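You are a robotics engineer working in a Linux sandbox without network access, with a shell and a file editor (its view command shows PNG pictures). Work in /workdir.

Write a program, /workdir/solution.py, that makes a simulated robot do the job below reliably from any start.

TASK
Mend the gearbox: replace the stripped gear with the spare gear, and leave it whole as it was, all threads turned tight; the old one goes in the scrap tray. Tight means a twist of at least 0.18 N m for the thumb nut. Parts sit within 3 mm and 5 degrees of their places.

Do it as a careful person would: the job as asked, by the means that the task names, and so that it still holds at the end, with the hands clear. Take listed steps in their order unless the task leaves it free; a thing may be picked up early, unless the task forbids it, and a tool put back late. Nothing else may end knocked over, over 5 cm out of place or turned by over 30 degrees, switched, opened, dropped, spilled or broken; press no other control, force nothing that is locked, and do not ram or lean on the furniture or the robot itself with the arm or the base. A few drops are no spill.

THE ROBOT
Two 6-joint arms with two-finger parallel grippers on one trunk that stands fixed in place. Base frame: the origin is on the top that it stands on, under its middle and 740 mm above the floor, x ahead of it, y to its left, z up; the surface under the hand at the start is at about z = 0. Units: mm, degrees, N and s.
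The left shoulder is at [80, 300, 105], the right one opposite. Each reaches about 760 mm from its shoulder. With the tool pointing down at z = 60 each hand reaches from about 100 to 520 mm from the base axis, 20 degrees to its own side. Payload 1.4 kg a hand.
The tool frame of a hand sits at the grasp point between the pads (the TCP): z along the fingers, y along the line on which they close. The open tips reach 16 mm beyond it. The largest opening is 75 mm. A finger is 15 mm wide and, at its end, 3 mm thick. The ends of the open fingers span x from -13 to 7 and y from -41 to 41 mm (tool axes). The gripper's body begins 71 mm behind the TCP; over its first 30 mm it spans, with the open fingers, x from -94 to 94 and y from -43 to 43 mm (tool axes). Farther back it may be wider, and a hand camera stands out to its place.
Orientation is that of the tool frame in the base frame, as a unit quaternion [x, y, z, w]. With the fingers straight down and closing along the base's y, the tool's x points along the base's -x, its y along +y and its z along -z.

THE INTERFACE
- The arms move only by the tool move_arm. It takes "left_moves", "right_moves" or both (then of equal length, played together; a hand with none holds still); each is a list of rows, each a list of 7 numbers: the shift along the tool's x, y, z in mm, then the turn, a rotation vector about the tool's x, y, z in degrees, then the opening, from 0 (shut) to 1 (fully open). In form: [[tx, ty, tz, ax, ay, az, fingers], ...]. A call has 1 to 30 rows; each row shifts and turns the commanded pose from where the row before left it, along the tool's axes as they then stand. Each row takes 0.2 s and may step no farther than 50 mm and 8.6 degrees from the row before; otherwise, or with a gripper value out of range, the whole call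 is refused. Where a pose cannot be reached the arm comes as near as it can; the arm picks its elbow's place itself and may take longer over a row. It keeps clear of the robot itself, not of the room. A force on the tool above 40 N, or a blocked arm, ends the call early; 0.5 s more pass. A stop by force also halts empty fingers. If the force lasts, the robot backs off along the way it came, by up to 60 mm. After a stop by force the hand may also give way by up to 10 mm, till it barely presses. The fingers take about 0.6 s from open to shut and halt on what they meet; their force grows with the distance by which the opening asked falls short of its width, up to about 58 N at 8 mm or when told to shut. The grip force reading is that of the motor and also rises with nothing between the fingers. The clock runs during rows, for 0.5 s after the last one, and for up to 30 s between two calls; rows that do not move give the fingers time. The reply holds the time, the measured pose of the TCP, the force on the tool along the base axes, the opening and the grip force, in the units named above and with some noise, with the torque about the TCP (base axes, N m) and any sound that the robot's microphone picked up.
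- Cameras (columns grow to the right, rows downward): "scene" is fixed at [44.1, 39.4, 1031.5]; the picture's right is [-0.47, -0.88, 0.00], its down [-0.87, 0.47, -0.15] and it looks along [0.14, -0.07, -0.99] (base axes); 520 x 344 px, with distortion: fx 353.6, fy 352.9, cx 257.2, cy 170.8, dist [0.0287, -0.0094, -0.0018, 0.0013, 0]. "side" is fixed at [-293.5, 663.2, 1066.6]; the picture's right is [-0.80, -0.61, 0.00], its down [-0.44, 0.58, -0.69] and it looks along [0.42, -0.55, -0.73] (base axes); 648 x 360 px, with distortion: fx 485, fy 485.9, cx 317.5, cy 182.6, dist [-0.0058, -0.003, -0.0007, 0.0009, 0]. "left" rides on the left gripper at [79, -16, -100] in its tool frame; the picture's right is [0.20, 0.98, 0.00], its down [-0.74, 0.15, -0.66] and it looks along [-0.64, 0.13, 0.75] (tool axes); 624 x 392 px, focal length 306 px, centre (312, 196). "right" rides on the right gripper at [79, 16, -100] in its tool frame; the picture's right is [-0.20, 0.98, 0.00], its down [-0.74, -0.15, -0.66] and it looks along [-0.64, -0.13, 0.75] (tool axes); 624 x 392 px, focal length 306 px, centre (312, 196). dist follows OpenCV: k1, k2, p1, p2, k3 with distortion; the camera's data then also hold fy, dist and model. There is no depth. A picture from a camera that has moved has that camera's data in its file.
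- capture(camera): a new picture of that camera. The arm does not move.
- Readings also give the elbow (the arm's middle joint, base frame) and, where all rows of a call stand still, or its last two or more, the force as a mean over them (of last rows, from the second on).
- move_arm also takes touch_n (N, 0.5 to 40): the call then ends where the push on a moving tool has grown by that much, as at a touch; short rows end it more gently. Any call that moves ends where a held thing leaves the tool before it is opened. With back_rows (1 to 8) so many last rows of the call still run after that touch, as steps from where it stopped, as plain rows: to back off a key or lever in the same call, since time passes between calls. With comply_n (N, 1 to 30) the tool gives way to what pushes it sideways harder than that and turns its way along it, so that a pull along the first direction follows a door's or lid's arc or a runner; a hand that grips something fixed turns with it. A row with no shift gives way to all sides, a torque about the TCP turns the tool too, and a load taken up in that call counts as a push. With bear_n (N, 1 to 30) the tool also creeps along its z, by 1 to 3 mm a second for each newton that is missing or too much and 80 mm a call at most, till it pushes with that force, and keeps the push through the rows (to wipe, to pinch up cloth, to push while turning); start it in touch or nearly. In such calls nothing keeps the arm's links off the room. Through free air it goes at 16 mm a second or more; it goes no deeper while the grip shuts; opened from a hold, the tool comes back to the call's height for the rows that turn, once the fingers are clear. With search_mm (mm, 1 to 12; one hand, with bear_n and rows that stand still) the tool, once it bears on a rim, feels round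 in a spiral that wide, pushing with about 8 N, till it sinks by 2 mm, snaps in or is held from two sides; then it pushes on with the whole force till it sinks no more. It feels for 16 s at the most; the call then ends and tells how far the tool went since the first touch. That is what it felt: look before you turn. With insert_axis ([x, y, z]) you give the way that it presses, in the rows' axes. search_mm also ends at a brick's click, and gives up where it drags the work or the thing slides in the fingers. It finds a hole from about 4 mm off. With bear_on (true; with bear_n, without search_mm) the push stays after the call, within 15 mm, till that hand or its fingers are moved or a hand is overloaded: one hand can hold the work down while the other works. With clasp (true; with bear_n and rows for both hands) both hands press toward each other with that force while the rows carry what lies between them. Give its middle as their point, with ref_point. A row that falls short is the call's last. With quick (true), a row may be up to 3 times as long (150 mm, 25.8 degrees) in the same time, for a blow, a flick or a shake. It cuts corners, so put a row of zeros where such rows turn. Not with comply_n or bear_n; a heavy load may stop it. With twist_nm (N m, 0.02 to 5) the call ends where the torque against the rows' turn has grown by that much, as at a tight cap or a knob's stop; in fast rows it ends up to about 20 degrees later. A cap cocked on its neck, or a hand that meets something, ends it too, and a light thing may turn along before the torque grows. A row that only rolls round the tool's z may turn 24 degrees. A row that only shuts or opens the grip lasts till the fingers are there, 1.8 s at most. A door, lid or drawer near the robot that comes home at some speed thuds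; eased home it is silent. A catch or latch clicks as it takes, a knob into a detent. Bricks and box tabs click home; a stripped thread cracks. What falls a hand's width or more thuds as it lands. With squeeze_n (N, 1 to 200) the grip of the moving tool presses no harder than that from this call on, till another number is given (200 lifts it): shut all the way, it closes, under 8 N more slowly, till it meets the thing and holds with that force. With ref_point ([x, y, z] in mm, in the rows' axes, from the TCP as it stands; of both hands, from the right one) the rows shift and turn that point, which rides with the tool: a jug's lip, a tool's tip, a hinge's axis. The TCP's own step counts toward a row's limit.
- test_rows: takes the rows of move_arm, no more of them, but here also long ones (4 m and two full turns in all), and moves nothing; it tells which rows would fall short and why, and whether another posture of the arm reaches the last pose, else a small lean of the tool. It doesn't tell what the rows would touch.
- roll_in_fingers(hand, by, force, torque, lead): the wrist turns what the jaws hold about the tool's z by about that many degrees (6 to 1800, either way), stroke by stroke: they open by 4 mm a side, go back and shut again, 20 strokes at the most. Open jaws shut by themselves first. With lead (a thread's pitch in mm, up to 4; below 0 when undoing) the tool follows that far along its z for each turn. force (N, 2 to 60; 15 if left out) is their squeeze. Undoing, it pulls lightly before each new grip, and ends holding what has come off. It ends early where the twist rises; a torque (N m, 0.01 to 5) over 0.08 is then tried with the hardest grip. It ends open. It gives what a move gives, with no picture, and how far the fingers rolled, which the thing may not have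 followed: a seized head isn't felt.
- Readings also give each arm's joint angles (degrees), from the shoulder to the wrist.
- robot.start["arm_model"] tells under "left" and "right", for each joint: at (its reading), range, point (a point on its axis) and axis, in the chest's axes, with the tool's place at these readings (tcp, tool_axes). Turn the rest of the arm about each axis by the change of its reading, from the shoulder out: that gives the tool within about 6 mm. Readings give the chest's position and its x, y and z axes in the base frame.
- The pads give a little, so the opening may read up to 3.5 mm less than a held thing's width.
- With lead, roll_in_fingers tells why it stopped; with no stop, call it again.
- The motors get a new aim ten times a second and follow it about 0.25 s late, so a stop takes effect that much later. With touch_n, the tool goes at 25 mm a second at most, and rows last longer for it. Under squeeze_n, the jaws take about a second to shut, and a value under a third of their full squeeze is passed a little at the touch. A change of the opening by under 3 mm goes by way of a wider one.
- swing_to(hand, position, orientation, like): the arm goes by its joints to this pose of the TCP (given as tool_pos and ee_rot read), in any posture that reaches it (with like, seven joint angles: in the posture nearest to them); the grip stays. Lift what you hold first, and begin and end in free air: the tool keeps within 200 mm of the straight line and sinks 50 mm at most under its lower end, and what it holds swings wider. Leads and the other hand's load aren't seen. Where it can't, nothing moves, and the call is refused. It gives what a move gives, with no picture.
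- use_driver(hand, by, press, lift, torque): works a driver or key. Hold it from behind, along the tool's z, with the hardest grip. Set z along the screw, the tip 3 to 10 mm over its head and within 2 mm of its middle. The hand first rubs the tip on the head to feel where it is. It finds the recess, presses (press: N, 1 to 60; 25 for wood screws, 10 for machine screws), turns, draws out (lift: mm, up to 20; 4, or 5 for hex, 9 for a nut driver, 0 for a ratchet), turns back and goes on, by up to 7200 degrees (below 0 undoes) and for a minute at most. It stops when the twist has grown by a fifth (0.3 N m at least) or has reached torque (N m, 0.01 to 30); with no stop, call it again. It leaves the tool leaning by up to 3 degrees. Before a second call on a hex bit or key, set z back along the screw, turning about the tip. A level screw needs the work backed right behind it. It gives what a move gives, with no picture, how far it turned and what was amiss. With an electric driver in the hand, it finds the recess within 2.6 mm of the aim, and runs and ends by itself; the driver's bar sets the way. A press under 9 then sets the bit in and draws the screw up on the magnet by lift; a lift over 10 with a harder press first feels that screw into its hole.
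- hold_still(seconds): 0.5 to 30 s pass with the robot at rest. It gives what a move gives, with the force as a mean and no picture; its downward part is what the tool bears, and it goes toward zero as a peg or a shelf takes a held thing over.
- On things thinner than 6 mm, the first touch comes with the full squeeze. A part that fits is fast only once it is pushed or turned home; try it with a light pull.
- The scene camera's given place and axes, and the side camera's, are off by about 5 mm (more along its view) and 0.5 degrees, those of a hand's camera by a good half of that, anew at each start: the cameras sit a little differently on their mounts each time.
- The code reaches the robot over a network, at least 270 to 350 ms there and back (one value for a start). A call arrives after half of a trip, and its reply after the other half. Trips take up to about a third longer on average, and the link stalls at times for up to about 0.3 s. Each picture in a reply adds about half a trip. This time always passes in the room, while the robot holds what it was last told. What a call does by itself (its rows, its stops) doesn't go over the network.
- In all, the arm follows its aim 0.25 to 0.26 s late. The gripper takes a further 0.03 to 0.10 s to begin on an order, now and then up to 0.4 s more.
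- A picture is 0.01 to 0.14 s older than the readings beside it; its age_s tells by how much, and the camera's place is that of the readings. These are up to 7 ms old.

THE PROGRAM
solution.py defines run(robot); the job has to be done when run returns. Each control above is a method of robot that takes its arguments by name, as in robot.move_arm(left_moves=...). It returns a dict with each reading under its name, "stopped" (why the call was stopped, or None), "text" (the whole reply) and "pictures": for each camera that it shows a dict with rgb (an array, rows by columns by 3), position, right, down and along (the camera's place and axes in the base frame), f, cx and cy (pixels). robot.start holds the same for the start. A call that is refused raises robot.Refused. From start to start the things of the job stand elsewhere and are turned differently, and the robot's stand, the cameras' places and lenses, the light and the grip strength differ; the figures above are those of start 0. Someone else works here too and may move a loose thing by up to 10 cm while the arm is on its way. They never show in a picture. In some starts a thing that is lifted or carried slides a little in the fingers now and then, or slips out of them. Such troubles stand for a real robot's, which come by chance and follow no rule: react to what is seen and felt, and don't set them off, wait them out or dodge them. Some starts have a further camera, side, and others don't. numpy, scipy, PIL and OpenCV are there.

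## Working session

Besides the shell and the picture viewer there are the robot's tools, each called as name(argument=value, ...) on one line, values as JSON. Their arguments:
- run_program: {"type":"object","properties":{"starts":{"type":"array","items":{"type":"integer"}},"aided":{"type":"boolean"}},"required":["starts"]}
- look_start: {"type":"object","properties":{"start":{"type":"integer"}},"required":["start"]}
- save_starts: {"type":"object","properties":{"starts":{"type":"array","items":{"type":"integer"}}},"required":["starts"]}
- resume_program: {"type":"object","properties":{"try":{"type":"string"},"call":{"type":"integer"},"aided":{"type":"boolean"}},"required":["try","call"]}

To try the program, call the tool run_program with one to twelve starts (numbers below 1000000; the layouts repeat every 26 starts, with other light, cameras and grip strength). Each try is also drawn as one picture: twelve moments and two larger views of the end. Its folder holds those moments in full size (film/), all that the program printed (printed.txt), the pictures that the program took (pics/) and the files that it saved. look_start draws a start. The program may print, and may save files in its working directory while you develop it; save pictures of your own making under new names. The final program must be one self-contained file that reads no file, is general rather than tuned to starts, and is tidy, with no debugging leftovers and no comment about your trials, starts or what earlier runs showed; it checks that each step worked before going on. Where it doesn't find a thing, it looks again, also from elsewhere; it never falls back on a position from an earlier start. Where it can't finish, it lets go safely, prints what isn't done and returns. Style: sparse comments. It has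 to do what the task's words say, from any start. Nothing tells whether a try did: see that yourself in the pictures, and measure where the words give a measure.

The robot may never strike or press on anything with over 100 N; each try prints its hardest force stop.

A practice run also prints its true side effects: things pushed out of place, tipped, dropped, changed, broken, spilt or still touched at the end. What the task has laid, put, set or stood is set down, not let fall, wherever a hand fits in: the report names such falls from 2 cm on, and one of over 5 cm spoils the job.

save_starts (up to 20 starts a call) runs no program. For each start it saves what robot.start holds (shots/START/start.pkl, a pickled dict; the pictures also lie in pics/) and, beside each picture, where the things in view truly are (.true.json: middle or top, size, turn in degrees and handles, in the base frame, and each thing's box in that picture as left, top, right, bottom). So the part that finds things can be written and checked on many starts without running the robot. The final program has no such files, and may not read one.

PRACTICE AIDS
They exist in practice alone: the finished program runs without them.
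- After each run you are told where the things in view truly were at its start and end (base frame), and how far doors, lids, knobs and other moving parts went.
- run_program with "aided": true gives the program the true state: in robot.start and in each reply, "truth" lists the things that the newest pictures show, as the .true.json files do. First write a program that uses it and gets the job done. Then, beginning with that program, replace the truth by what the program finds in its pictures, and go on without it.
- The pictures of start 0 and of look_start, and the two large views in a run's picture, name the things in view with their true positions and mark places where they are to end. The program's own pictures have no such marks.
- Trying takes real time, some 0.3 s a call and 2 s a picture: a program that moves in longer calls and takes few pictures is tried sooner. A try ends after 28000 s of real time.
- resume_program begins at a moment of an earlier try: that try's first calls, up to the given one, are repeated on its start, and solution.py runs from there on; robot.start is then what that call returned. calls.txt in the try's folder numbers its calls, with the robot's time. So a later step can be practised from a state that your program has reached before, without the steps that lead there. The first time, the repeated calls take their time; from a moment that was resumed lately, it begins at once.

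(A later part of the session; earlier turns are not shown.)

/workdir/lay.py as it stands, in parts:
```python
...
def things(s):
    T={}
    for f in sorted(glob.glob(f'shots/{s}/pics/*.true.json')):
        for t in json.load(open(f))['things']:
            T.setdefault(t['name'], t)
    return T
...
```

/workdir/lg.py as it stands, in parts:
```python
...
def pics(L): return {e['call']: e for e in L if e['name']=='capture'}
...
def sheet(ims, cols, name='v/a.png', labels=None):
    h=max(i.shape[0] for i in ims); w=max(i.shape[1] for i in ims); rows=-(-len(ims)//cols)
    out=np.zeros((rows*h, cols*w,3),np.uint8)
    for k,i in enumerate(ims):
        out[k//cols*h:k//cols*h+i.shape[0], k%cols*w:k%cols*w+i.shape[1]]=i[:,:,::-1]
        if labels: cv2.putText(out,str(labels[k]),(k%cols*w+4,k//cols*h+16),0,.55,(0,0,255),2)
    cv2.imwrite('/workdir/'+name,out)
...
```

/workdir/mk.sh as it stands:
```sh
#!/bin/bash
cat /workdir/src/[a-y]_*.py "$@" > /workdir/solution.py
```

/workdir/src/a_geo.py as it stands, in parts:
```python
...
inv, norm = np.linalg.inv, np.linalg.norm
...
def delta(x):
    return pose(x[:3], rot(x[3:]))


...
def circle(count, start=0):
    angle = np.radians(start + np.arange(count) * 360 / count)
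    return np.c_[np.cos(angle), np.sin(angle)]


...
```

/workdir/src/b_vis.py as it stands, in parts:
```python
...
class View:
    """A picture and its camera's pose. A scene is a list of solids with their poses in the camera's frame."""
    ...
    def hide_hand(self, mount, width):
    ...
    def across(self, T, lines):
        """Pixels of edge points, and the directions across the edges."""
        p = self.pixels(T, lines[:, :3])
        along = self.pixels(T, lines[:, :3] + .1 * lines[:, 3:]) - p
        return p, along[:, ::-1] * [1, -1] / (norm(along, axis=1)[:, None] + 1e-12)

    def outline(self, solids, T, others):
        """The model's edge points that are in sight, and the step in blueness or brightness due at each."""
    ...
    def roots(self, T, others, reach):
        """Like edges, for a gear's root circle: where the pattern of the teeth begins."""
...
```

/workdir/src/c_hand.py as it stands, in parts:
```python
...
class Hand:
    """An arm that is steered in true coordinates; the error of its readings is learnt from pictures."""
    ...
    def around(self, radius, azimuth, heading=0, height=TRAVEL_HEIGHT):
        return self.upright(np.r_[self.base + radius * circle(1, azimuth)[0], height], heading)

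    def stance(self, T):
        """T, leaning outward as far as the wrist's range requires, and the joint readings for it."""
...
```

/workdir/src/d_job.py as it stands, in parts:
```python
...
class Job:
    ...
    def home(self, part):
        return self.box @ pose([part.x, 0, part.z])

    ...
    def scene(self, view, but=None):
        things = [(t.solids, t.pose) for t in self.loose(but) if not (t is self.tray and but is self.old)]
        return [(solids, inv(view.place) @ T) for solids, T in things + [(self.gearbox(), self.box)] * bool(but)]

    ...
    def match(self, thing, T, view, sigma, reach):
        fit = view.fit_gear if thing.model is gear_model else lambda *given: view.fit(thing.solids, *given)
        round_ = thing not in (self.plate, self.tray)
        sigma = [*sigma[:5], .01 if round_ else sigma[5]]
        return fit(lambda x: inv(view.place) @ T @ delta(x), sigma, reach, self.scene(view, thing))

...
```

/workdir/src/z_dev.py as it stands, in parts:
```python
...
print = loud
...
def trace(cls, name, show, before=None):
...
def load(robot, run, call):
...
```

```bash
cd /workdir && cat src/c_hand.py src/z_dev.py
```

```text
# ---------------------------------------------------------------- one arm

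TRAVEL_HEIGHT, REST_RADIUS = 145, 130


class Hand:
    """An arm that is steered in true coordinates; the error of its readings is learnt from pictures."""

    def __init__(self, robot, side):
        self.robot, self.side, self.reply = robot, side, robot.start
        self.kin = Kinematics(robot.start, side)
        self.base = self.kin.points[0, :2]
        self.command, self.opening, self.lag = self.read, 1., np.zeros(6)
        sign = 1 if side == 'right' else -1
        self.mount = given_pose(dict(position=[79, 16 * sign, -100], right=[-.2030 * sign, .9792, 0],
                                     down=[-.7386, -.1531 * sign, -.6565], along=[-.6428, -.1333 * sign, .7543]))
        self.errors, self.sightings, self.local = np.zeros(15), [], np.zeros(6)
        self.outward, self.table, self.held, self.hold = -sign, None, None, None

    def reading(self, name):
        return self.reply[f'{self.side}_{name}']

    @property
    def width(self):
        return self.reading('width')

    @property
    def read(self):
        return pose(self.reading('tool_pos'), Rotation.from_quat(self.reading('ee_rot')).as_matrix())

    def joints(self, T):
        rough = np.array(self.reading('joint angles'))[JOINTS]
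        q = self.kin.inverse(T, rough)
        return rough if q is None else q

    def model(self, q, errors):
        """The true tool pose, given offsets of the joints, of the arm's base and of the tool."""
        return pose(errors[6:9]) @ self.kin.forward(q + errors[:6]) @ delta(errors[9:])

    def leftover(self, T):
        """What the model missed at the last sighting; it holds only nearby."""
        if not self.sightings:
            return np.zeros(6)
        return self.local * np.exp(-(norm(T[:3, 3] - self.sightings[-1][1][:3, 3]) / 80) ** 2)

    @property
    def tool(self):
        T = self.model(self.joints(self.read), self.errors)
        return nudged(T, self.leftover(T))

    def learn(self, T, information):
        """Take in that the tool is truly at T."""
        q, spread = self.joints(self.read), inv(information) + np.diag([.5, .5, .5, .15, .15, .15]) ** 2
        rest = [s for s in self.sightings if np.abs(s[0] - q).max() > 3]
        self.sightings = rest[-24:] + [(q, T, np.linalg.cholesky(inv(spread)).T)]

        def residual(errors):
            misses = [(weight, inv(self.model(joints, errors)) @ true) for joints, true, weight in self.sightings]
            return np.concatenate([weight @ gap(pose(), miss) for weight, miss in misses])
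        self.errors, _ = refine(residual, self.errors, np.array([3] * 6 + [10] * 3 + [1, 1, 2, .3, .3, .3]), rounds=2)
        self.local = gap(self.model(q, self.errors), T)

    def azimuth(self, position):
        return bearing(position[:2] - self.base)

    def heading(self, T):
        """Yaw of the tool against the arm's plane; at 0 the camera is on the side of the arm's base."""
        return wrap(bearing(T[:2, 1]) - 90 - self.azimuth(T[:3, 3]))

    def solve(self, T):
        """The joint readings at which the tool is truly at T, or None."""
        T = pose(-self.errors[6:9]) @ nudged(T, -self.leftover(T)) @ inv(delta(self.errors[9:]))
        q = self.kin.inverse(T, np.array([-self.azimuth(T[:3, 3]), 20, 90, 70, 90, self.heading(T)]))
        return None if q is None else q - self.errors[:6]

    def upright(self, position, heading):
        return pose(position) @ spin(self.azimuth(position) + heading) @ DOWN

    def around(self, radius, azimuth, heading=0, height=TRAVEL_HEIGHT):
        return self.upright(np.r_[self.base + radius * circle(1, azimuth)[0], height], heading)

    def stance(self, T):
        """T, leaning outward as far as the wrist's range requires, and the joint readings for it."""
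        axis = circle(1, self.azimuth(T[:3, 3]) - 90)[0]
        for lean in (*range(8), *range(8, 64, 2)):
            leaned = nudged(T, np.r_[0, 0, 0, axis * lean, 0])
            q = self.solve(leaned)
            if self.kin.margin(q) > 1:
                return leaned, q
        raise Trouble(f'the {self.side} arm does not reach {np.round(T[:3, 3])}')

    def play(self, aims, opening=None, **options):
        """One row for each set of joint angles. Returns why the arm stopped early, or None."""
        self.opening = self.opening if opening is None else opening
        for first in range(0, len(aims), 30):
            rows, command = [], self.command
            for q in aims[first:first + 30]:
                row = np.round(gap(pose(), inv(command) @ self.kin.forward(q)), 1)
                command = command @ delta(row)
                rows.append([*row.tolist(), float(self.opening)])
            try:
                self.reply = self.robot.move_arm(**{f'{self.side}_moves': rows}, **options)
            except self.robot.Refused as refusal:
                raise Trouble(f'a move was refused: {refusal}')
            self.command = self.read if self.reply['stopped'] else command
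            if self.held and self.width < self.held.width - 6:
                part, self.held = self.held, None
                part.pose = pose([*self.tool[:2, 3], 0])
                raise Trouble(f'the {part.name} slipped out of the fingers')
            if self.reply['stopped']:
                return self.reply['stopped']
        return None

    def through(self, waypoints, opening=None, step=30, turn=7, **options):
        """Go through these joint angles in rows of at most step mm and turn degrees."""
        aims = [self.joints(self.command)]
        for q in waypoints:
            start = aims[-1]
            way = gap(self.kin.forward(start), self.kin.forward(q))
            count = int(max(norm(way[:3]) / step, norm(way[3:]) / turn, np.abs(q - start).max() / turn)) + 1
            aims += [start + (q - start) * (i + 1) / count for i in range(count)]
        return self.play(aims[1:], opening, **options)

    def move(self, *poses, **options):
        return self.through([self.stance(T)[1] + self.lag for T in poses], **options)

    def grip(self, width, **options):
        self.play([self.joints(self.command)], min(1, width / 75), **options)

    def correct(self, T, gain=1., **options):
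        """Shift the command by what the tool still lacks to T."""
        change = self.stance(T)[1] - self.joints(self.read)
        return self.through([self.joints(self.command) + gain * change], **options)

    def strain(self):
        """How far the command lies below the tool; the arm presses with about 1.3 N for each mm."""
        return self.read[2, 3] - self.command[2, 3]

    def miss(self, T, points=((0, 0, 15), (10, 0, -15))):
        """How far these points of the tool are from their places at T; height counts half."""
        return norm((apply(self.tool, points) - apply(T, points)) * [1, 1, .5], axis=1).max()

    def settle(self, T, tolerance, tries=7, **where):
        """Work the tool against the joints' friction to T, in free air."""
        for attempt in range(tries):
            if self.miss(T, **where) < tolerance * (1 + attempt / 10):
                break
            if self.correct(T, .8 if attempt else 1, step=10):
                break
        lag = self.joints(self.command) - self.joints(self.read)
        self.lag += .25 * (np.clip(lag, self.lag - 1, self.lag + 1) - self.lag)
        return self.miss(T, **where)

    def travel(self, T, **options):
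        """Go up, round the arm's base and down to T."""
        ends = [np.array([norm(E[:2, 3] - self.base), self.azimuth(E[:3, 3]), self.heading(E)]) for E in (self.tool, T)]
        change = np.abs(ends[1] - ends[0])
        way = [self.around(*place) for place in np.linspace(*ends, int(max(change / [40, 10, 40])) + 2)]
        stopped = self.move(*way, T, **options)
        if stopped:
            raise Trouble(f'the {self.side} arm was stopped on its way: {stopped}')

    def draw_in(self):
        self.travel(self.around(REST_RADIUS, self.azimuth(self.tool[:3, 3])))

    def rest(self):
        """Fold the arm first, so that it swings aside close to its own base."""
        self.draw_in()
        self.travel(self.around(REST_RADIUS, 70 * self.outward))

    def look(self, fingers=False):
        view = View(self.robot.capture(camera=self.side)['pictures'][self.side], self.tool @ self.mount, self.table)
        if not fingers:
            view.hide_hand(self.mount, self.width)
        return view

    def check_camera(self):
        """Learn how the camera sits on the gripper, and the table's tint in it."""
        for azimuth in (0, 25, -25):
            self.travel(self.around(REST_RADIUS, azimuth * self.outward), opening=1)
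            view = self.look(fingers=True)
            match = view.fit_mount(self.mount, self.width)
            if match.share > .8:
                self.mount, self.table = self.mount @ delta(match.x), view.table_tint()
                return
        raise Trouble(f'the {self.side} camera does not show the fingers')


import pickle, os, sys, time, traceback
np.set_printoptions(precision=2, suppress=True, linewidth=200)
LOG = []; TXT = []
class Spy:
    def __init__(s, robot):
        s.r = robot; s.start = robot.start; s.Refused = robot.Refused; s.calls = 0; s.truth = robot.start.get('truth'); s.clock = robot.start['clock']
    def __getattr__(s, name):
        def call(**kw):
            r = getattr(s.r, name)(**kw); s.calls += 1; s.clock = r.get('clock', s.clock)
            if r.get('truth'): s.truth = r['truth']
            e = dict(call=s.calls, name=name, kw=kw, r={k: v for k, v in r.items() if k != 'pictures'}, where=[f.name for f in traceback.extract_stack()[-16:-1] if f.name != 'g'])
            if r.get('pictures'): e['r']['pictures'] = {k: dict(p, rgb=cv2.imencode('.png', p['rgb'])[1]) for k, p in r['pictures'].items()}
            j = JOB[0]
            if j and j.hand:
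                h = next((h for h in j.hands if h.side == kw.get('camera')), j.hand)
                if name == 'capture': e.update(tool=h.tool, mount=h.mount, width=h.width, table=h.table, box=j.box, hold=h.hold, held=h.held and j.things.index(h.held), parts=[(p.pose, p.fitted) for p in j.things])
            LOG.append(e)
            extra = [l for l in r['text'].split('\n') if l and not l.startswith(('left_', 'right_', 'chest', 'clock', 'stops so', 'right joints', 'left joints'))]
            if extra and name != 'capture': (say if 'twist' in str(extra) else loud)('  !!', extra)
            return r
        return call
JOB = [None]; SPY = [None]; real_print = print
def say(*a): TXT.append(' '.join(map(str, (f'[{SPY[0].calls} {SPY[0].clock:.0f}s]', *a))))
def loud(*a): say(*a); real_print(TXT[-1][:150])
print = loud
def true(name, near=None):
    ts = [t for t in SPY[0].truth or [] if t['name'] == name]
    if near is not None: ts.sort(key=lambda t: norm(np.array(t['centre'][:2]) - near[:2]))
    return ts and (ts[0]['centre'], ts[0]['yaw'], ts[0]['tilt'])
def trace(cls, name, show, before=None):
    f = getattr(cls, name)
    def g(self, *a, **k):
        if before: before(self, *a, **k)
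        r = f(self, *a, **k); s = show(self, r, *a, **k)
        if s is not None: say(name, *s)
        return r
    g.__name__ = name
    setattr(cls, name, g)
def snapshot(job):
    ix = lambda o, L: next((i for i, p in enumerate(L) if p is o), None)
    return pickle.dumps(dict(hands=[{k: v for k, v in h.__dict__.items() if k not in ('kin', 'robot', 'reply', 'held')} | dict(kin=h.kin.__dict__, held=ix(h.held, job.things), reply={k: v for k, v in h.reply.items() if k != 'pictures'}) for h in job.hands],
        hand=ix(job.hand, job.hands), parts=[{k: v for k, v in p.__dict__.items() if k not in ('model', 'solids')} for p in job.things], rest={k: v for k, v in job.__dict__.items() if isinstance(v, (np.ndarray, int, float, str, tuple))} | dict(cameras=job.cameras)))
def save(job):
    os.makedirs('states', exist_ok=True); import zlib
    open(f'states/{SPY[0].calls}.pkl', 'wb').write(zlib.compress(snapshot(job))); STATES[SPY[0].calls] = zlib.compress(snapshot(job))
STATES = {}
def load(robot, run, call):
    import zlib
    st = pickle.loads(zlib.decompress(pickle.load(open(f'/workdir/runs/{run}/states.pkl', 'rb'))[call])); shot = pickle.load(open('/workdir/shots/0/start.pkl', 'rb'))
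    class R: start = shot
    job = Job(R); job.robot = robot
    for h, d in zip(job.hands, st['hands']):
        h.kin.__dict__.update(d.pop('kin')); h.__dict__.update(d); h.robot = robot; h.held = None if h.held is None else job.things[h.held]
    job.hand = None if st['hand'] is None else job.hands[st['hand']]
    for p, d in zip(job.things, st['parts']): p.__dict__.update({k: v for k, v in d.items() if k not in ('patch', 'width', 'grip')})
    job.__dict__.update(st['rest'])
    return job
def save(job):
    import zlib; STATES[SPY[0].calls] = zlib.compress(snapshot(job))
def dump():
    pickle.dump(LOG, open('log.pkl', 'wb')); pickle.dump(STATES, open('states.pkl', 'wb')); open('trace.txt', 'w').write('\n'.join(TXT) + '\n')
def begin(label):
    def before(s, *a, **k): save(s); say('==', label, *[p.name for p in a if isinstance(p, Thing)])
    return before
for name in ('remove', 'scrap', 'install', 'recover', 'park', 'find', 'screw'): trace(Job, name, lambda *a, **k: None, begin(name))
trace(Job, 'sight', lambda s, r, *a, **k: (f'{r[1].share:.2f} {r[1].count}', r[1].x))
trace(Job, 'measure', lambda s, r, p, *a, **k: (p.name, bool(r), f'{r.share:.2f} {r.count}', r.x, *([] if p.pose is None else [p.pose[:3, 3], f'tilt {slant(p.pose):.1f}', true(p.name, p.pose[:3, 3])])))
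trace(Hand, 'settle', lambda s, r, *a, **k: (f'{r:.2f}', s.lag))
trace(Hand, 'check_camera', lambda s, r: (s.mount[:3, 3], s.table))
trace(Job, 'close_on', lambda s, r, p: (p.name, s.hand.width, s.hand.reading('grasp_force'), s.hand.hold[:3, 3]))
trace(Job, 'stroke', lambda s, r, n, *a, **k: s.hand.held and ((s.hand.tool @ s.hand.hold)[:3, 3] - n.pose[:3, 3], s.hand.reading('wrist_force'), s.hand.reading('wrist_torque')[2], s.hand.width))
trace(Job, 'tighten', lambda s, r, n, h: (r, round(h), round(s.hand.heading(s.hand.tool)), s.hand.reading('wrist_torque')[2], n.pose[2, 3].round(1)))
trace(Job, 'push', lambda s, r, h: (r, round(h), s.height().round(1), s.hand.reading('wrist_force')))
trace(Job, 'thread_on', lambda s, r, *a: (s.height().round(1), s.hand.reading('wrist_force')))
trace(Job, 'lower', lambda s, r, *a: (s.height().round(1), s.hand.reading('wrist_force'), s.hand.tool[:3, 3], f'{slant(s.hand.tool @ DOWN):.0f}'))
trace(Job, 'free_spot', lambda s, r, p: (r, s.room()[cells(r)]))
trace(Job, 'roomiest', lambda s, r, p: (p, r))
trace(Job, 'survey', lambda s, r: (s.box[:2, 3], bearing(s.box[:2, 0]).round(1), s.spare.pose[:2, 3], s.tray.pose[:2, 3], s.hand.errors))
def run(robot):
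    robot = SPY[0] = Spy(robot); job = JOB[0] = Job(robot)
    try: job.mend(); loud('end')
    finally: dump()
```

```bash
cd /workdir && sed -n 1,420p src/d_job.py
```

```text
# ---------------------------------------------------------------- the job

SQUEEZE = 45
STROKE = 110
HAND_FOOTPRINT = np.vstack([np.mgrid[-94:95:8, -48:49:8, 0:1].reshape(3, -1).T,
                            *[np.mgrid[-70:9:8, -48:49:8, 0:1].reshape(3, -1).T] * 2])


class Thing:
    """From above it is a patch of some colour and size at a height. The fingers take it by a width at a height."""

    def __init__(self, name, model, patch, place=None, width=None, grip=None):
        self.name, self.model, self.patch, self.width, self.grip = name, model, patch, width, grip
        self.x, self.z = place or (0, 0)
        self.solids, self.pose, self.fitted = model(), None, False


class Job:
    def __init__(self, robot):
        self.robot = robot
        self.hands = [Hand(robot, side) for side in ('left', 'right')]
        self.cameras = [name for name in ('scene', 'side') if name in robot.start['pictures']]
        self.nuts = [Thing('thumb nut', nut_model, ('brass', 10, 28, 26), (x, NUT_SEAT), 25, 17.5) for x in STUDS]
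        self.plate = Thing('bearing plate', plate_model, ('blue_and_brass', 3, 168, 31), (GEAR_SHAFT, PLATE_SEAT), 17.5, 20.5)
        self.old = Thing('stripped gear', gear_model, ('brown', 15, 49, 46), (GEAR_SHAFT, DECK), 17, 33.5)
        self.spare = Thing('spare gear', gear_model, ('white', 15, 49, 46), (GEAR_SHAFT, DECK), 17, 33.5)
        self.tray = Thing('scrap tray', tray_model, ('red', 20, 122, 102))
        self.things = [*self.nuts, self.plate, self.old, self.spare, self.tray]
        for part in (*self.nuts, self.plate, self.old):
            part.fitted = True
        self.hand = self.box = None
        self.bare = np.zeros(GRID.shape[:2], np.uint8)

    # ------------------------------------------------------------ seeing

    def home(self, part):
        return self.box @ pose([part.x, 0, part.z])

    def gearbox(self):
        return frame_model() + [s for part in self.things if part.fitted for s in part.model(part.x, part.z)]

    def loose(self, but=None):
        if self.hand and self.hand.held:
            self.hand.held.pose = self.hand.tool @ self.hand.hold
        return [thing for thing in self.things if not thing.fitted and thing.pose is not None and thing is not but]

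    def scene(self, view, but=None):
        things = [(t.solids, t.pose) for t in self.loose(but) if not (t is self.tray and but is self.old)]
        return [(solids, inv(view.place) @ T) for solids, T in things + [(self.gearbox(), self.box)] * bool(but)]

    def overviews(self, pictures=None):
        """The fixed cameras' views; what they show of the bare table is kept."""
        views = []
        for name in self.cameras:
            view = View((pictures or self.robot.capture(camera=name)['pictures'])[name])
            view.table = view.table_tint()
            if name == 'scene':
                self.bare |= cv2.morphologyEx(view.plan('bare', 0), cv2.MORPH_OPEN, np.ones((3, 3), np.uint8))
            views.append(view)
        return views

    def room(self):
        """For each cell of the GRID, how far away the nearest thing is that is not known to be low."""
        bare = cv2.morphologyEx(self.bare, cv2.MORPH_CLOSE, np.ones((5, 5), np.uint8))
        return cv2.distanceTransform(np.pad(bare, 1), cv2.DIST_L2, 5)[1:-1, 1:-1] * GRID_STEP

    def spot_gearbox(self, view):
        for T in view.patches('blue_and_brass', 55, 184, 72):
            match = view.fit(self.gearbox(), lambda x: inv(view.place) @ T @ delta(x), [15, 15, .1, .01, .01, 5], 8)
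            if match:
                return T @ delta(match.x)
        return None

    def candidates(self, thing, view):
        """Where patches in the view suggest that the thing lies."""
        found = []
        twins = [(t.solids, inv(view.place) @ t.pose) for t in self.loose(thing) if t.patch == thing.patch]
        for T in view.patches(*thing.patch):
            pixel = view.pixels(inv(view.place), raised(T, thing.patch[1])[None, :3, 3])
            taken = np.isfinite(view.cast([(self.gearbox(), inv(view.place) @ self.box), *twins], pixel)[0][0])
            if not taken and norm(T[:2, 3] - self.hand.base) < (720 if thing is self.tray else 560):
                found += [T @ spin(turn) @ pose([thing.x, 0, 0]) for turn in (0, 180)] if thing is self.plate else [T]
        return sorted(found, key=lambda T: norm(T[:2, 3] - (self.box if thing.pose is None else thing.pose)[:2, 3]))

    def survey(self):
        views = self.overviews(self.robot.start['pictures'])
        for hand in self.hands:
            hand.rest()
        views = self.overviews() + views
        self.box = next((T for T in map(self.spot_gearbox, views) if T is not None), None)
        for hand in self.hands:
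            if self.box is None:
                hand.check_camera()
                for azimuth in (0, 25, 50):
                    if self.box is None:
                        hand.travel(hand.around(220, -azimuth * hand.outward))
                        self.box = self.spot_gearbox(hand.look())
                hand.rest()
        if self.box is None:
            raise Trouble('the gearbox was not found')
        self.hand = min(self.hands, key=lambda hand: norm(hand.base - self.box[:2, 3]))
        self.hand.check_camera()
        self.calibrate()
        views = sorted(views + self.overviews(), key=lambda view: view.place[2, 2])
        for thing in (self.spare, self.tray):
            thing.pose = next((T for view in views for T in self.candidates(thing, view)), None)
            if thing.pose is None:
                self.find(thing)
            self.bare |= norm(GRID - thing.pose[:2, 3], axis=2) < .75 * thing.patch[2] + 10

    def fit_gearbox(self, view, box, wide):
        T, mount = self.hand.tool, self.hand.mount

        def place(x):
            return inv(T @ delta(x) @ mount) @ box
        if wide:
            tries = [np.array([0., 0, z, 0, 0, turn]) for z in (0, -8, 8) for turn in (0, -4, 4)]
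            return view.fit(self.gearbox(), place, [10, 10, 10, 4, 4, 4], 44, self.scene(view), tries)
        return view.fit(self.gearbox(), place, [3, 3, 3, .6, .6, .6], 10, self.scene(view))

    def sight(self):
        """Take a picture and learn from the gearbox in it where the hand truly is."""
        hand = self.hand
        view = hand.look()
        if hand.sightings:
            match = self.fit_gearbox(view, self.box, False) or self.fit_gearbox(view, self.box, True)
        else:
            both = [(self.fit_gearbox(view, box, True), box) for box in (self.box, self.box @ spin(180))]
            match, self.box = max(both, key=lambda fit: fit[0].count)
        if match:
            hand.learn(hand.tool @ delta(match.x), match.information)
            view.place = hand.tool @ hand.mount
        return view, match

    def calibrate(self):
        hand, seen = self.hand, 0
        for x, heading in ((0, 0), (50, -80), (-50, 80), (0, 35), (0, -35), (30, 0)):
            hand.travel(hand.upright(apply(self.box, [x, 0, TRAVEL_HEIGHT]), heading))
            seen += bool(self.sight()[1])
            if seen == 3:
                return
        raise Trouble('the gearbox was not recognised from close by')

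    def match(self, thing, T, view, sigma, reach):
        fit = view.fit_gear if thing.model is gear_model else lambda *given: view.fit(thing.solids, *given)
        round_ = thing not in (self.plate, self.tray)
        sigma = [*sigma[:5], .01 if round_ else sigma[5]]
        return fit(lambda x: inv(view.place) @ T @ delta(x), sigma, reach, self.scene(view, thing))

    def measure(self, thing, view, sigma, reach, places=None):
        """Correct the thing's pose by the view, starting from the best of these places."""
        fits = [(self.match(thing, T, view, sigma, reach), T) for T in ([thing.pose] if places is None else places)]
        match, T = max(fits, key=lambda fit: bool(fit[0]) * fit[0].count, default=(Match(None), None))
        if match:
            thing.pose = T @ delta(match.x)
        return match

    def recognise(self, thing, view):
        places = ([] if thing.pose is None else [thing.pose]) + self.candidates(thing, view)[:4]
        return self.measure(thing, view, [8, 8, 4, .3, .3, 4], 20, places)

    def guesses(self, thing):
        """Where to look for a thing, the likeliest places first."""
        hand = self.hand
        if thing.pose is not None:
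            yield thing.pose[:2, 3]
        for stand_aside in (hand.rest, lambda: hand.travel(hand.upright(raised(self.box, TRAVEL_HEIGHT)[:3, 3], 0))):
            stand_aside()
            for view in self.overviews():
                yield from [T[:2, 3] for T in self.candidates(thing, view)[:3]]
        room = self.room()
        for azimuth in range(-60, 121, 30):
            for radius in (170, 300):
                point = hand.around(radius, -azimuth * hand.outward)[:2, 3]
                if room[cells(point)] > 25 and norm(point) > 160:
                    yield point

    def find(self, thing):
        """Bring the hand over a loose thing and measure its pose."""
        hand = self.hand
        for point in self.guesses(thing):
            radius, azimuth = norm(point - hand.base), hand.azimuth(point)
            heading = self.roomiest(point) if radius < 380 and thing is not self.tray else 0
            hand.travel(hand.around(np.clip(radius - 15, REST_RADIUS, 480), azimuth, heading), opening=0 if hand.held else 1)
            if self.recognise(thing, hand.look()):
                return
        raise Trouble(f'the {thing.name} was not found')

    def check_hold(self, view):
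        """Measure how the part sits in the fingers."""
        hand, part = self.hand, self.hand.held
        part.pose = hand.tool @ hand.hold
        match = self.measure(part, view, [2, 2, 2, 1.5, 1.5, 3], 10) or self.measure(part, view, [5, 5, 5, 8, 8, 8], 26)
        if match:
            hand.hold = inv(hand.tool) @ part.pose
        return match

    def on_pin(self, part):
        """Look whether the part is on its pins; its pose is then measured."""
        hand, last = self.hand, part.pose
        part.fitted, part.pose = False, self.home(part)
        for turn in (0, 30):
            hand.travel(hand.upright(apply(self.box, [.8 * part.x, 0, 135]), self.crosswise(self.box) + turn), opening=1)
            view, seen = self.sight()
            places = [raised(self.home(part), height) for height in (0, 5)]
            if seen and self.measure(part, view, [.5, .5, 3, 1, 1, .5], 6, places):
                if norm(gap(self.home(part), part.pose)[:2]) < 2.5:
                    part.fitted = True
                    return True
        part.pose = last
        return False

    def confirm_seated(self, part):
        if not self.on_pin(part) or part.pose[2, 3] > part.z + 1.5:
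            raise Trouble(f'the {part.name} is not down on its seat')

    # ------------------------------------------------------------ taking and leaving

    def crosswise(self, T):
        """The heading at which the camera looks across the x axis of T."""
        return wrap(bearing(T[:2, 0]) + 90 - self.hand.azimuth(T[:3, 3]), 180)

    def roomiest(self, point):
        """The heading at which the hand, low over this point, keeps clearest of what stands about."""
        hand, crowded = self.hand, np.clip(1 - self.room() / 25, 0, 1)

        def cost(heading):
            T = hand.upright(np.r_[point, 30], heading)
            wrist = hand.kin.chain(hand.stance(T)[1])[2][4]
            return crowded[cells(apply(T, HAND_FOOTPRINT))].mean() + max(0, 1 - norm(wrist[:2]) / 90) + abs(heading) / 2000
        return min(range(-100, 101, 20), key=cost)

    def free_spot(self, part):
        """A place on the bare table near the gearbox."""
        room, points = self.room(), GRID[::4, ::4].reshape(-1, 2)
        radius = norm(points - self.hand.base, axis=1)
        points, radius = points[np.abs(radius - 270) < 80], radius[np.abs(radius - 270) < 80]
        outward = (points - self.hand.base) / radius[:, None]
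        slack = np.minimum(room[cells(points)] - 95, norm(points + 90 * outward, axis=1) - 110)
        for reach in (-90, -45, 0, 45, 90) if part is self.plate else (0,):
            ends = points + reach * outward[:, ::-1] * [1, -1]
            slack = np.minimum(slack, room[cells(ends)] - 35)
            for thing in self.loose(part):
                for x in (-60, -20, 20, 60, 85) if thing is self.plate else (0,):
                    keep = 110 if thing is self.tray else 70 if thing.model is gear_model else 55
                    slack = np.minimum(slack, norm(ends - apply(thing.pose, [x, 0, 0])[:2], axis=1) - keep)
        best = (20 * np.minimum(slack, 0) + 4 * np.minimum(slack, 25) - norm(points - self.box[:2, 3], axis=1)).argmax()
        if slack[best] < -30:
            raise Trouble(f'there is no room on the table for the {part.name}')
        return points[best]

    def grasp_pose(self, part, T, heading):
        hand = self.hand
        if part is hand.held:
            yaw = bearing((hand.upright(T[:3, 3], heading) @ hand.hold)[:2, 0])
            return pose(T[:3, 3]) @ spin(yaw) @ inv(hand.hold)
        return hand.upright(T[:3, 3] + [0, 0, part.grip], heading) @ pose([-1.5, 0, 0])

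    def height(self):
        return (self.hand.tool @ self.hand.hold)[2, 3]

    def close_on(self, part):
        hand = self.hand
        hand.grip(0, squeeze_n=SQUEEZE)
        if abs(hand.width - part.width + 1) > 3.5:
            hand.grip(part.width + 15)
            raise Trouble(f'no grip on the {part.name}')
        hand.held, hand.hold = part, inv(hand.tool) @ part.pose

    def let_go(self):
        hand = self.hand
        part, hand.held = hand.held, None
        part.pose = hand.tool @ hand.hold
        hand.grip(part.width + 15)

    def lower(self, T, limit):
        """Go down from T till the held part stands on something, but no more than limit."""
        hand, top = self.hand, T[2, 3]
        while hand.tool[2, 3] > top - limit:
            before = hand.tool[2, 3]
            hand.move(raised(T, before - top - 7), step=2.5)
            if hand.tool[2, 3] > before - 1.5:
                hand.move(raised(T, hand.tool[2, 3] - top - 2))
                return
        raise Trouble(f'there is nothing under the {hand.held.name} to set it on')

    def park(self):
        hand, part = self.hand, self.hand.held
        for _ in range(3):
            spot = self.free_spot(part)
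            T = self.grasp_pose(part, pose([*spot, 14]), 0)
            hand.travel(raised(T, 20))
            if self.check_hold(hand.look()):
                T = self.grasp_pose(part, pose([*spot, 14]), 0)
            self.lower(T, 32)
            if self.height() < 10:
                self.let_go()
                hand.move(raised(hand.tool, 35))
                self.recognise(part, hand.look())
                return
            self.bare[norm(GRID - spot, axis=2) < 40] = 0
        raise Trouble(f'the {part.name} could not be set down')

    def fetch(self, part):
        hand = self.hand
        self.find(part)
        heading = self.crosswise(part.pose) if part is self.plate else self.roomiest(part.pose[:2, 3])
        hand.travel(raised(self.grasp_pose(part, part.pose, heading), 50), opening=(part.width + 15) / 75)
        for height, tolerance in ((20, 1), (0, .6), (0, .6)):
            if not self.measure(part, hand.look(), [4, 4, 3, .3, .3, 3], 14):
                raise Trouble(f'the {part.name} is no longer where it was seen')
            T = self.grasp_pose(part, part.pose, heading)
            hand.settle(raised(T, height), tolerance)
        self.close_on(part)
        hand.move(raised(T, 25), step=8)
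        self.check_hold(hand.look())

    def take_out(self, part):
        hand = self.hand
        T = self.grasp_pose(part, part.pose, self.crosswise(self.box))
        hand.travel(raised(T, 22), opening=(part.width + 13) / 75)
        self.sight()
        hand.settle(raised(T, 12), 1)
        hand.settle(T, .6)
        self.sight()
        hand.settle(T, .6)
        self.close_on(part)
        lift = STUD_TOP + 10 - part.pose[2, 3]
        hand.move(*[raised(T, height) for height in np.linspace(0, lift, int(lift / 4))[1:]], step=3)
        if self.height() < STUD_TOP + 1:
            hand.move(T, step=3)
            raise Trouble(f'the {part.name} sticks')
        part.fitted = False
        self.check_hold(self.sight()[0])

    def pick(self, part):
        if not part.fitted:
            self.fetch(part)
        elif part in self.nuts:
            self.unscrew(part)
        else:
            self.take_out(part)

    # ------------------------------------------------------------ the thumb nuts

    def stroke(self, nut, first, last, rise=0., pull=0., **options):
        """Swing the hand round the nut from one heading to another."""
        way = [self.grasp_pose(nut, raised(nut.pose, rise * share), first + (last - first) * share)
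               for share in np.linspace(0, 1, int(abs(last - first) / 17) + 2)[1:]]
        return self.hand.move(*way, *[raised(way[-1], pull)] * (2 if pull else 0), turn=20, quick=True, **options)

    def regrip(self, nut, first, last):
        hand = self.hand
        hand.held = None
        hand.move(self.grasp_pose(nut, nut.pose, first))
        hand.grip(nut.width + 16)
        self.stroke(nut, first, last)
        hand.settle(self.grasp_pose(nut, nut.pose, last), 1.2)
        self.close_on(nut)

    def unscrew(self, nut):
        hand = self.hand
        hand.travel(raised(self.grasp_pose(nut, nut.pose, -STROKE), 20), opening=(nut.width + 16) / 75)
        self.sight()
        hand.settle(self.grasp_pose(nut, nut.pose, -STROKE), 1.2)
        self.close_on(nut)
        for _ in range(16):
            self.stroke(nut, -STROKE, STROKE, 2 * STROKE / 360, 11)
            nut.pose = raised(nut.pose, 2 * STROKE / 360)
            if self.height() > nut.pose[2, 3] + 4.3:
                hand.move(self.grasp_pose(nut, raised(nut.pose, 17), STROKE))
                if self.height() > nut.pose[2, 3] + 9:
                    nut.fitted = False
                    return
            self.regrip(nut, STROKE, -STROKE)
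        raise Trouble('a thumb nut does not come off')

    def tighten(self, nut, heading):
        """Turn on in small steps with the full grip. The twist that is read includes the wrist's friction."""
        hand, firm = self.hand, 0
        hand.grip(0, squeeze_n=200)
        while heading > -STROKE - 3:
            heading -= 4
            hand.move(self.grasp_pose(nut, nut.pose, heading), turn=2)
            twist = hand.reading('wrist_torque')[2]
            firm += twist > .27
            if twist > .38 or firm > 5:
                return True
        return False

    def screw(self, nut, heading):
        hand = self.hand
        nut.pose, nut.fitted = raised(self.home(nut), self.height() - NUT_SEAT), True
        self.stroke(nut, heading, STROKE, -2)
        for count in range(16):
            press = 3 if count < 3 else 0
            stopped = self.stroke(nut, STROKE, -STROKE, -2 * STROKE / 360 - press, twist_nm=.3)
            heading = hand.heading(hand.tool)
            nut.pose = raised(nut.pose, (heading - STROKE) / 360)
            if stopped and self.tighten(nut, heading):
                hand.move(self.grasp_pose(nut, nut.pose, hand.heading(hand.tool)))
                return
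            self.regrip(nut, hand.heading(hand.tool), STROKE)
        raise Trouble('a thumb nut does not get tight')

    # ------------------------------------------------------------ fitting

    def over_place(self, height, heading, offset=(0, 0)):
        part = self.hand.held
        goal = self.box @ pose([part.x + offset[0], offset[1], height])
        return goal @ inv(self.hand.hold) if part is self.plate else self.grasp_pose(part, goal, heading)

    def thread_on(self, top, depth, heading):
        """Bring the held part down till its pins, whose tops are at this height, are that deep in its holes."""
        hand, part = self.hand, self.hand.held
        holes = [[x - part.x, 0, 0] for x in STUDS] if part is self.plate else [[0, 0, 0]]
        hand.travel(self.over_place(STUD_TOP + 15, heading))
        for offset in [(0, 0), (0, 0), *(1.3 * circle(5))]:
```

```bash
cd /workdir && sed -n '421,$p' src/d_job.py
```

```text
            for clear in (12, 8):
                self.check_hold(self.sight()[0])
                hand.settle(self.over_place(top + clear, heading, offset), .8, 4, points=apply(hand.hold, holes))
            if not self.check_hold(self.sight()[0]):
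                raise Trouble(f'the {part.name} was not recognised in the fingers')
            for _ in range(14):
                height = self.height()
                if height < top - depth:
                    return
                off = hand.miss(self.over_place(height, heading, offset), apply(hand.hold, holes))
                step = .6 if height > top and height - top < 3 * off else 2.2
                hand.correct(self.over_place(height - min(step, 7 - hand.strain()), heading, offset), step=2)
            hand.move(self.over_place(top + 12, heading), step=4)
        raise Trouble(f'the {part.name} does not go onto its pins')

    def push(self, heading):
        """Lower the held part toward its seat till it gets there or meets something."""
        seat = self.hand.held.z
        while True:
            before = self.height()
            self.hand.move(self.over_place(max(before - 8, seat - 5), heading), step=2.5)
            if self.height() < seat + 1 or self.height() > before - 1.5:
                return self.height() < seat + 1.5

    def mesh(self, heading):
        """Twist the gear to and fro under a light push till it has sunk into the teeth on both sides."""
        turn = first_mesh = 0
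        for following in (5, 10, 15, 8, 0, -5, -10, -15, -22, -12, 0, 12, 22, 10, 0):
            if self.push(heading + turn):
                break
            if self.height() > DECK + 7.2:
                first_mesh = following
            turn = following
            self.hand.move(self.over_place(self.height() - 6, heading + turn), turn=1.5)
        self.hand.move(self.over_place(DECK - 3, heading + first_mesh), turn=2)

    # ------------------------------------------------------------ the steps

    def remove(self, part):
        if part.fitted:
            self.pick(part)
            self.park()

    def scrap(self, gear):
        hand = self.hand
        self.pick(gear)
        self.find(self.tray)
        for height in (70, 24):
            T = hand.stance(hand.upright(self.tray.pose[:3, 3] + [0, 0, gear.grip + height], 0))[0]
            T[:2, 3] += self.tray.pose[:2, 3] - apply(T @ hand.hold, [0, 0, 13])[:2]
            hand.move(T)
            if not self.measure(self.tray, hand.look(), [6, 6, 4, .3, .3, 4], 20) and height > 24:
                raise Trouble('the scrap tray is no longer where it was seen')
        self.lower(T, 40)
        self.let_go()
        hand.move(raised(hand.tool, 60))
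        plan = hand.look().plan('brown', 18)
        inside = (np.abs(apply(inv(self.tray.pose), np.dstack([GRID, plan]))[..., :2]) < [60, 50]).all(2)
        if (plan & inside).sum() * GRID_STEP ** 2 < 500:
            raise Trouble('the stripped gear is not in the tray')

    def install(self, part):
        hand, heading = self.hand, self.crosswise(self.box)
        self.pick(part)
        if part in self.nuts:
            self.thread_on(STUD_TOP, 1.5, heading)
            self.screw(part, heading)
        elif part is self.plate:
            self.thread_on(STUD_TOP, 3, heading)
            part.fitted = True
            self.push(heading)
        else:
            self.thread_on(SHAFT_TOP, 4, heading)
            part.fitted = True
            self.mesh(heading)
        self.let_go()
        hand.move(raised(hand.tool, 30), step=10)
        self.confirm_seated(part)

    def recover(self, part):
        """Get the hand empty and clear, and find out whether the part is on the gearbox."""
        hand = self.hand
        if hand.held and hand.held.fitted:
            self.let_go()
        if hand.held:
            self.park()
        else:
            hand.grip(part.width + 15)
            hand.move(raised(hand.tool, 25), step=10)
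            self.on_pin(part)

    def attempt(self, step, part, tries=5):
        for count in range(tries):
            try:
                if count:
                    self.recover(part)
                return step(part)
            except Trouble as trouble:
                print(f'{trouble}; {"trying again" if count < tries - 1 else "giving up"}')
        raise Trouble(f'the {part.name} could not be handled')

    def mend(self):
        steps = [(self.remove, nut, 'take off a thumb nut') for nut in self.nuts]
        steps += [(self.remove, self.plate, 'lift off the bearing plate'), (self.scrap, self.old, 'scrap the stripped gear'),
                  (self.install, self.spare, 'fit the spare gear'), (self.install, self.plate, 'put the bearing plate back')]
        steps += [(self.install, nut, 'tighten a thumb nut') for nut in self.nuts[::-1]]
        try:
            self.survey()
            for part in self.things:
                if part.fitted:
                    part.pose = self.home(part)
            while steps:
                self.attempt(*steps[0][:2])
                steps.pop(0)
        except Trouble as trouble:
            print(f'Stopped: {trouble}. Not done: {", ".join(step[2] for step in steps)}.')
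        self.withdraw()

    def withdraw(self):
        hand = self.hand
        try:
            if hand and hand.held:
                self.recover(hand.held)
            if hand:
                hand.rest()
        except Trouble as trouble:
            print(f'The hand could not be withdrawn: {trouble}.')


def run(robot):
    Job(robot).mend()
```

```bash
cd /workdir && cat lg.py && ls runs | tail -20 && ls runs/014* | head -40 && grep -n "measure" runs/014*2/trace.txt 2>/dev/null | tail -20
```

```text
import pickle, cv2, numpy as np
def log(run):
    L = pickle.load(open(f'/workdir/runs/{run}/log.pkl','rb'))
    for e in L:
        for p in e['r'].get('pictures', {}).values(): p['rgb'] = cv2.imdecode(p['rgb'], 1)
    return L
def pics(L): return {e['call']: e for e in L if e['name']=='capture'}
def pic(e): return e['r']['pictures'][e['kw']['camera']]
def sheet(ims, cols, name='v/a.png', labels=None):
    h=max(i.shape[0] for i in ims); w=max(i.shape[1] for i in ims); rows=-(-len(ims)//cols)
    out=np.zeros((rows*h, cols*w,3),np.uint8)
    for k,i in enumerate(ims):
        out[k//cols*h:k//cols*h+i.shape[0], k%cols*w:k%cols*w+i.shape[1]]=i[:,:,::-1]
        if labels: cv2.putText(out,str(labels[k]),(k%cols*w+4,k//cols*h+16),0,.55,(0,0,255),2)
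    cv2.imwrite('/workdir/'+name,out)
if __name__=='__main__':
    import sys
    P=pics(log(sys.argv[1]))
    if len(sys.argv)==2: print([(k,e['where'][-3:]) for k,e in P.items()])
    else: 
        ks=[int(k) for k in sys.argv[2:]]; sheet([pic(P[k])['rgb'] for k in ks], 3 if len(ks)>4 else 2, labels=ks)
013_start2
013_start3
013_start4
013_start5
013_start6
013_start7
013_start8
013_start9
014_start1
014_start11
014_start17
014_start19
014_start2
014_start22
014_start24
014_start4
014_start5
014_start7
014_start8
014_start9
runs/014_start1:
calls.txt
film
film.png
log.pkl
pics
printed.txt
solution.py
states.pkl
trace.txt

runs/014_start11:
calls.txt
film
film.png
log.pkl
pics
printed.txt
solution.py
states.pkl
trace.txt

runs/014_start17:
calls.txt
film
film.png
log.pkl
pics
printed.txt
solution.py
states.pkl
trace.txt

runs/014_start19:
calls.txt
film
film.png
log.pkl
pics
printed.txt
runs/014_start22/trace.txt:205:[320 617s] measure spare gear False 0.00 0 [0. 0. 0. 0. 0. 0.] [348.7  177.05  52.95] tilt 0.3 ([356.0, 172.0, 66.0], -134.0, 0)
runs/014_start22/trace.txt:207:[322 620s] measure spare gear False 0.00 0 [0. 0. 0. 0. 0. 0.] [348.7  177.05  52.95] tilt 0.3 ([356.0, 172.0, 66.0], -134.0, 0)
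runs/014_start22/trace.txt:209:[324 624s] measure spare gear False 0.00 0 [0. 0. 0. 0. 0. 0.] [348.7  177.05  52.95] tilt 0.3 ([356.0, 172.0, 66.0], -134.0, 0)
runs/014_start22/trace.txt:211:[326 627s] measure spare gear False 0.00 0 [0. 0. 0. 0. 0. 0.] [348.7  177.05  52.95] tilt 0.3 ([356.0, 172.0, 66.0], -134.0, 0)
runs/014_start22/trace.txt:213:[328 631s] measure spare gear False 0.53 10 [ 0.57  0.51 -0.33 -0.   -0.    0.  ] [348.7  177.05  52.95] tilt 0.3 ([356.0, 172.0, 66.0], -134.0, 0)
runs/014_start22/trace.txt:215:[330 634s] measure spare gear False 0.57 12 [ 2.67  1.8  -1.23  0.   -0.01  0.  ] [348.7  177.05  52.95] tilt 0.3 ([356.0, 172.0, 66.0], -134.0, 0)
runs/014_start22/trace.txt:217:[332 640s] measure spare gear False 0.00 0 [0. 0. 0. 0. 0. 0.] [348.7  177.05  52.95] tilt 0.3 ([356.0, 172.0, 66.0], -134.0, 0)
runs/014_start22/trace.txt:219:[334 644s] measure spare gear False 0.46 11 [-0.51 -1.14 -0.02  0.   -0.01  0.  ] [348.7  177.05  52.95] tilt 0.3 ([356.0, 172.0, 66.0], -134.0, 0)
runs/014_start22/trace.txt:223:[338 651s] measure spare gear False 0.48 30 [ 0.09 -0.15  0.32  0.28  0.11 -0.  ] [349.61 176.68  52.  ] tilt 0.0 ([356.0, 172.0, 66.0], -134.0, 0)
runs/014_start22/trace.txt:225:[340 654s] measure spare gear False 0.49 30 [ 0.34  0.08 -0.03  0.12  0.52 -0.  ] [349.61 176.68  52.  ] tilt 0.0 ([356.0, 172.0, 66.0], -134.0, 0)
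runs/014_start22/trace.txt:229:[342 657s] measure spare gear False 0.52 34 [ 0.35  2.   -0.09 -0.01 -0.02  0.  ] [348.7  177.05  52.95] tilt 0.3 ([356.0, 172.0, 66.0], -134.0, 0)
runs/014_start22/trace.txt:231:[351 679s] measure spare gear False 0.00 0 [0. 0. 0. 0. 0. 0.] [348.7  177.05  52.95] tilt 0.3 ([356.0, 172.0, 66.0], -134.0, 0)
runs/014_start22/trace.txt:233:[353 682s] measure spare gear False 0.00 0 [0. 0. 0. 0. 0. 0.] [348.7  177.05  52.95] tilt 0.3 ([356.0, 172.0, 66.0], -134.0, 0)
runs/014_start22/trace.txt:235:[355 686s] measure spare gear False 0.00 0 [0. 0. 0. 0. 0. 0.] [348.7  177.05  52.95] tilt 0.3 ([356.0, 172.0, 66.0], -134.0, 0)
runs/014_start22/trace.txt:237:[357 689s] measure spare gear False 0.00 0 [0. 0. 0. 0. 0. 0.] [348.7  177.05  52.95] tilt 0.3 ([356.0, 172.0, 66.0], -134.0, 0)
runs/014_start22/trace.txt:239:[359 693s] measure spare gear False 0.00 0 [0. 0. 0. 0. 0. 0.] [348.7  177.05  52.95] tilt 0.3 ([356.0, 172.0, 66.0], -134.0, 0)
runs/014_start22/trace.txt:241:[361 696s] measure spare gear False 0.62 10 [ 1.13  0.39 -0.14 -0.    0.   -0.  ] [348.7  177.05  52.95] tilt 0.3 ([356.0, 172.0, 66.0], -134.0, 0)
runs/014_start22/trace.txt:243:[363 700s] measure spare gear False 0.55 11 [ 2.69  2.29 -1.24  0.   -0.01  0.  ] [348.7  177.05  52.95] tilt 0.3 ([356.0, 172.0, 66.0], -134.0, 0)
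runs/014_start22/trace.txt:245:[365 706s] measure spare gear False 0.00 0 [0. 0. 0. 0. 0. 0.] [348.7  177.05  52.95] tilt 0.3 ([356.0, 172.0, 66.0], -134.0, 0)
runs/014_start22/trace.txt:247:[367 709s] measure spare gear False 0.50 13 [-0.67 -0.81 -0.23  0.   -0.01  0.  ] [348.7  177.05  52.95] tilt 0.3 ([356.0, 172.0, 66.0], -134.0, 0)
```

```bash
cd /workdir && sed -i 's/np.array(\[-self.azimuth(T\[:3, 3\]), 20, 90, 70, 90, self.heading(T)\]))/seed)/; s/^        q = self.kin.inverse(T, seed)/        senses = self.kin.axes[:, 2]\n        seed = np.array([senses[0] * self.azimuth(T[:3, 3]), 20, 90, 70, 90, senses[5] * self.heading(T)])\n        q = self.kin.inverse(T, seed)/' src/c_hand.py && grep -n -A7 "def solve" src/c_hand.py && ./mk.sh src/z_dev.py && cat > t5.py <<'E'
import pickle, numpy as np, solution as S
st = pickle.load(open('shots/0/start.pkl','rb'))
class R: start = st
for side in ('left','right'):
    h = S.Hand(R, side); print(side, h.kin.axes.round(2), h.kin.zero, h.kin.limits.T)
    for r,a,hd in ((130,0,0),(130,70*h.outward,0),(300,20,100),(300,-20,-100),(500,0,0)):
        print(r,a,hd,h.stance(h.around(r,a,hd))[1].round(1))
E
python3 t5.py
cat > replay.py <<'E'
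import pickle, numpy as np, cv2, lg, solution as S
st = pickle.load(open('/workdir/shots/0/start.pkl','rb'))
class R: start = st
def job_at(e):
    job = S.Job(R); side = e['kw']['camera']
    job.box = e['box']
    for p,(T,f) in zip(job.things, e['parts']): p.pose, p.fitted = T, f
    class H:
        tool = e['tool']; mount = e['mount']; hold = e['hold']; held = None if e['held'] is None else job.things[e['held']]; base = job.hands[side=='right'].base
    job.hand = H
    view = S.View(lg.pic(e), e['tool'] @ e['mount'], e['table']); view.hide_hand(e['mount'], e['width'])
    return job, view
def draw(view, pts, good, zoom=4, box=None):
    im = view.rgb.astype(np.uint8)
    if box is None:
        c = pts.mean(0).astype(int) if len(pts) else np.array([312,196]); box = (max(0,c[0]-70), max(0,c[1]-60))
    x0,y0 = box; im = np.ascontiguousarray(im[y0:y0+120, x0:x0+140]); im = cv2.resize(im, None, fx=zoom, fy=zoom, interpolation=cv2.INTER_CUBIC)
    for p,g in zip(pts, good): cv2.circle(im, tuple(((p-[x0,y0]+.5)*zoom).astype(int)), 2, (0,200,0) if g else (255,0,0), -1)
    return im
def gear_points(job, view, part, T):
    Tc = S.inv(view.place) @ T; others = job.scene(view, part)
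    a = view.trace(*view.outline(S.GEAR_BORE, Tc, others), Tc, 2); b = view.roots(Tc, others, 2)
    lines, found, clear = [np.concatenate(x) for x in zip(a,b)]
    p, n = view.across(Tc, lines); r = ((p-found)*n).sum(1)
    return p, (np.abs(r)<1)&(clear>.3)
E
cat > t6.py <<'E'
from replay import *
ims=[]
for run, calls in (('014_start22',(338,340,342)),('014_start2',None)):
    L = lg.log(run); P = lg.pics(L)
    if calls is None: calls=[k for k,e in P.items() if 'check_hold' not in e['where'] and e['held'] in (3,4)][:60:3][:6]
    for k in calls:
        e=P[k]; job,view=job_at(e)
        part = job.hand.held or job.spare
        T = job.hand.tool@job.hand.hold if job.hand.held else job.home(part)
        part.fitted=False
        m = job.match(part, T, view, [3,3,3,1,1,1], 10)
        print(run,k,part.name,m.share,m.count)
        ims.append(draw(view,*gear_points(job,view,part,T@S.delta(m.x)),zoom=3))
lg.sheet(ims,3)
E
python3 t6.py
```

```text
72:    def solve(self, T):
73-        """The joint readings at which the tool is truly at T, or None."""
74-        T = pose(-self.errors[6:9]) @ nudged(T, -self.leftover(T)) @ inv(delta(self.errors[9:]))
75-        senses = self.kin.axes[:, 2]
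76-        seed = np.array([senses[0] * self.azimuth(T[:3, 3]), 20, 90, 70, 90, senses[5] * self.heading(T)])
77-        q = self.kin.inverse(T, seed)
78-        return None if q is None else q - self.errors[:6]
79-
left [[ 0.    0.   -1.  ]
 [ 0.01  1.    0.  ]
 [ 0.01  1.    0.  ]
 [ 0.01  1.    0.  ]
 [ 1.   -0.01 -0.02]
 [ 0.02  0.    1.  ]] [ 0.39 25.78 76.54 79.02 89.82  0.47] [[-148.  -88.    2.  -88.    2. -118.]
 [ 173.  118.  175.   88.  178.  118.]]
130 0 0 [  0.  -21.3 117.2  84.1  90.    0. ]
130 70 0 [-70.  -21.3 117.2  84.1  90.    0. ]
300 20 100 [-28.4   5.2  94.6  80.2  90.   91.6]
300 -20 -100 [ 28.4   5.2  94.6  80.2  90.  -91.6]
500 0 0 [ 0.  51.2 25.7 81.1 90.   0. ]
right [[ 0.    0.    1.  ]
 [-0.01  1.    0.  ]
 [-0.01  1.    0.  ]
 [-0.01  1.    0.  ]
 [-1.   -0.01  0.03]
 [-0.03  0.   -1.  ]] [ 0.33 26.63 73.71 81.61 89.79  0.48] [[-148.  -88.    2.  -88.    2. -118.]
 [ 173.  118.  175.   88.  178.  118.]]
130 0 0 [ -0.  -21.3 117.2  84.1  90.   -0. ]
130 -70 0 [-70.  -21.3 117.2  84.1  90.   -0. ]
300 20 100 [ 28.4   5.2  94.6  80.2  90.  -91.6]
300 -20 -100 [-28.4   5.2  94.6  80.2  90.   91.6]
500 0 0 [-0.  51.2 25.7 81.1 90.  -0. ]
014_start22 338 spare gear 0.4838709677419355 30
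014_start22 340 spare gear 0.46875 30
014_start22 342 spare gear 0.5409836065573771 33Traceback (most recent call last):
  File "/workdir/t6.py", line 5, in <module>
    if calls is None: calls=[k for k,e in P.items() if 'check_hold' not in e['where'] and e['held'] in (3,4)][:60:3][:6]
                                                                                          ~^^^^^^^^
KeyError: 'held'
```

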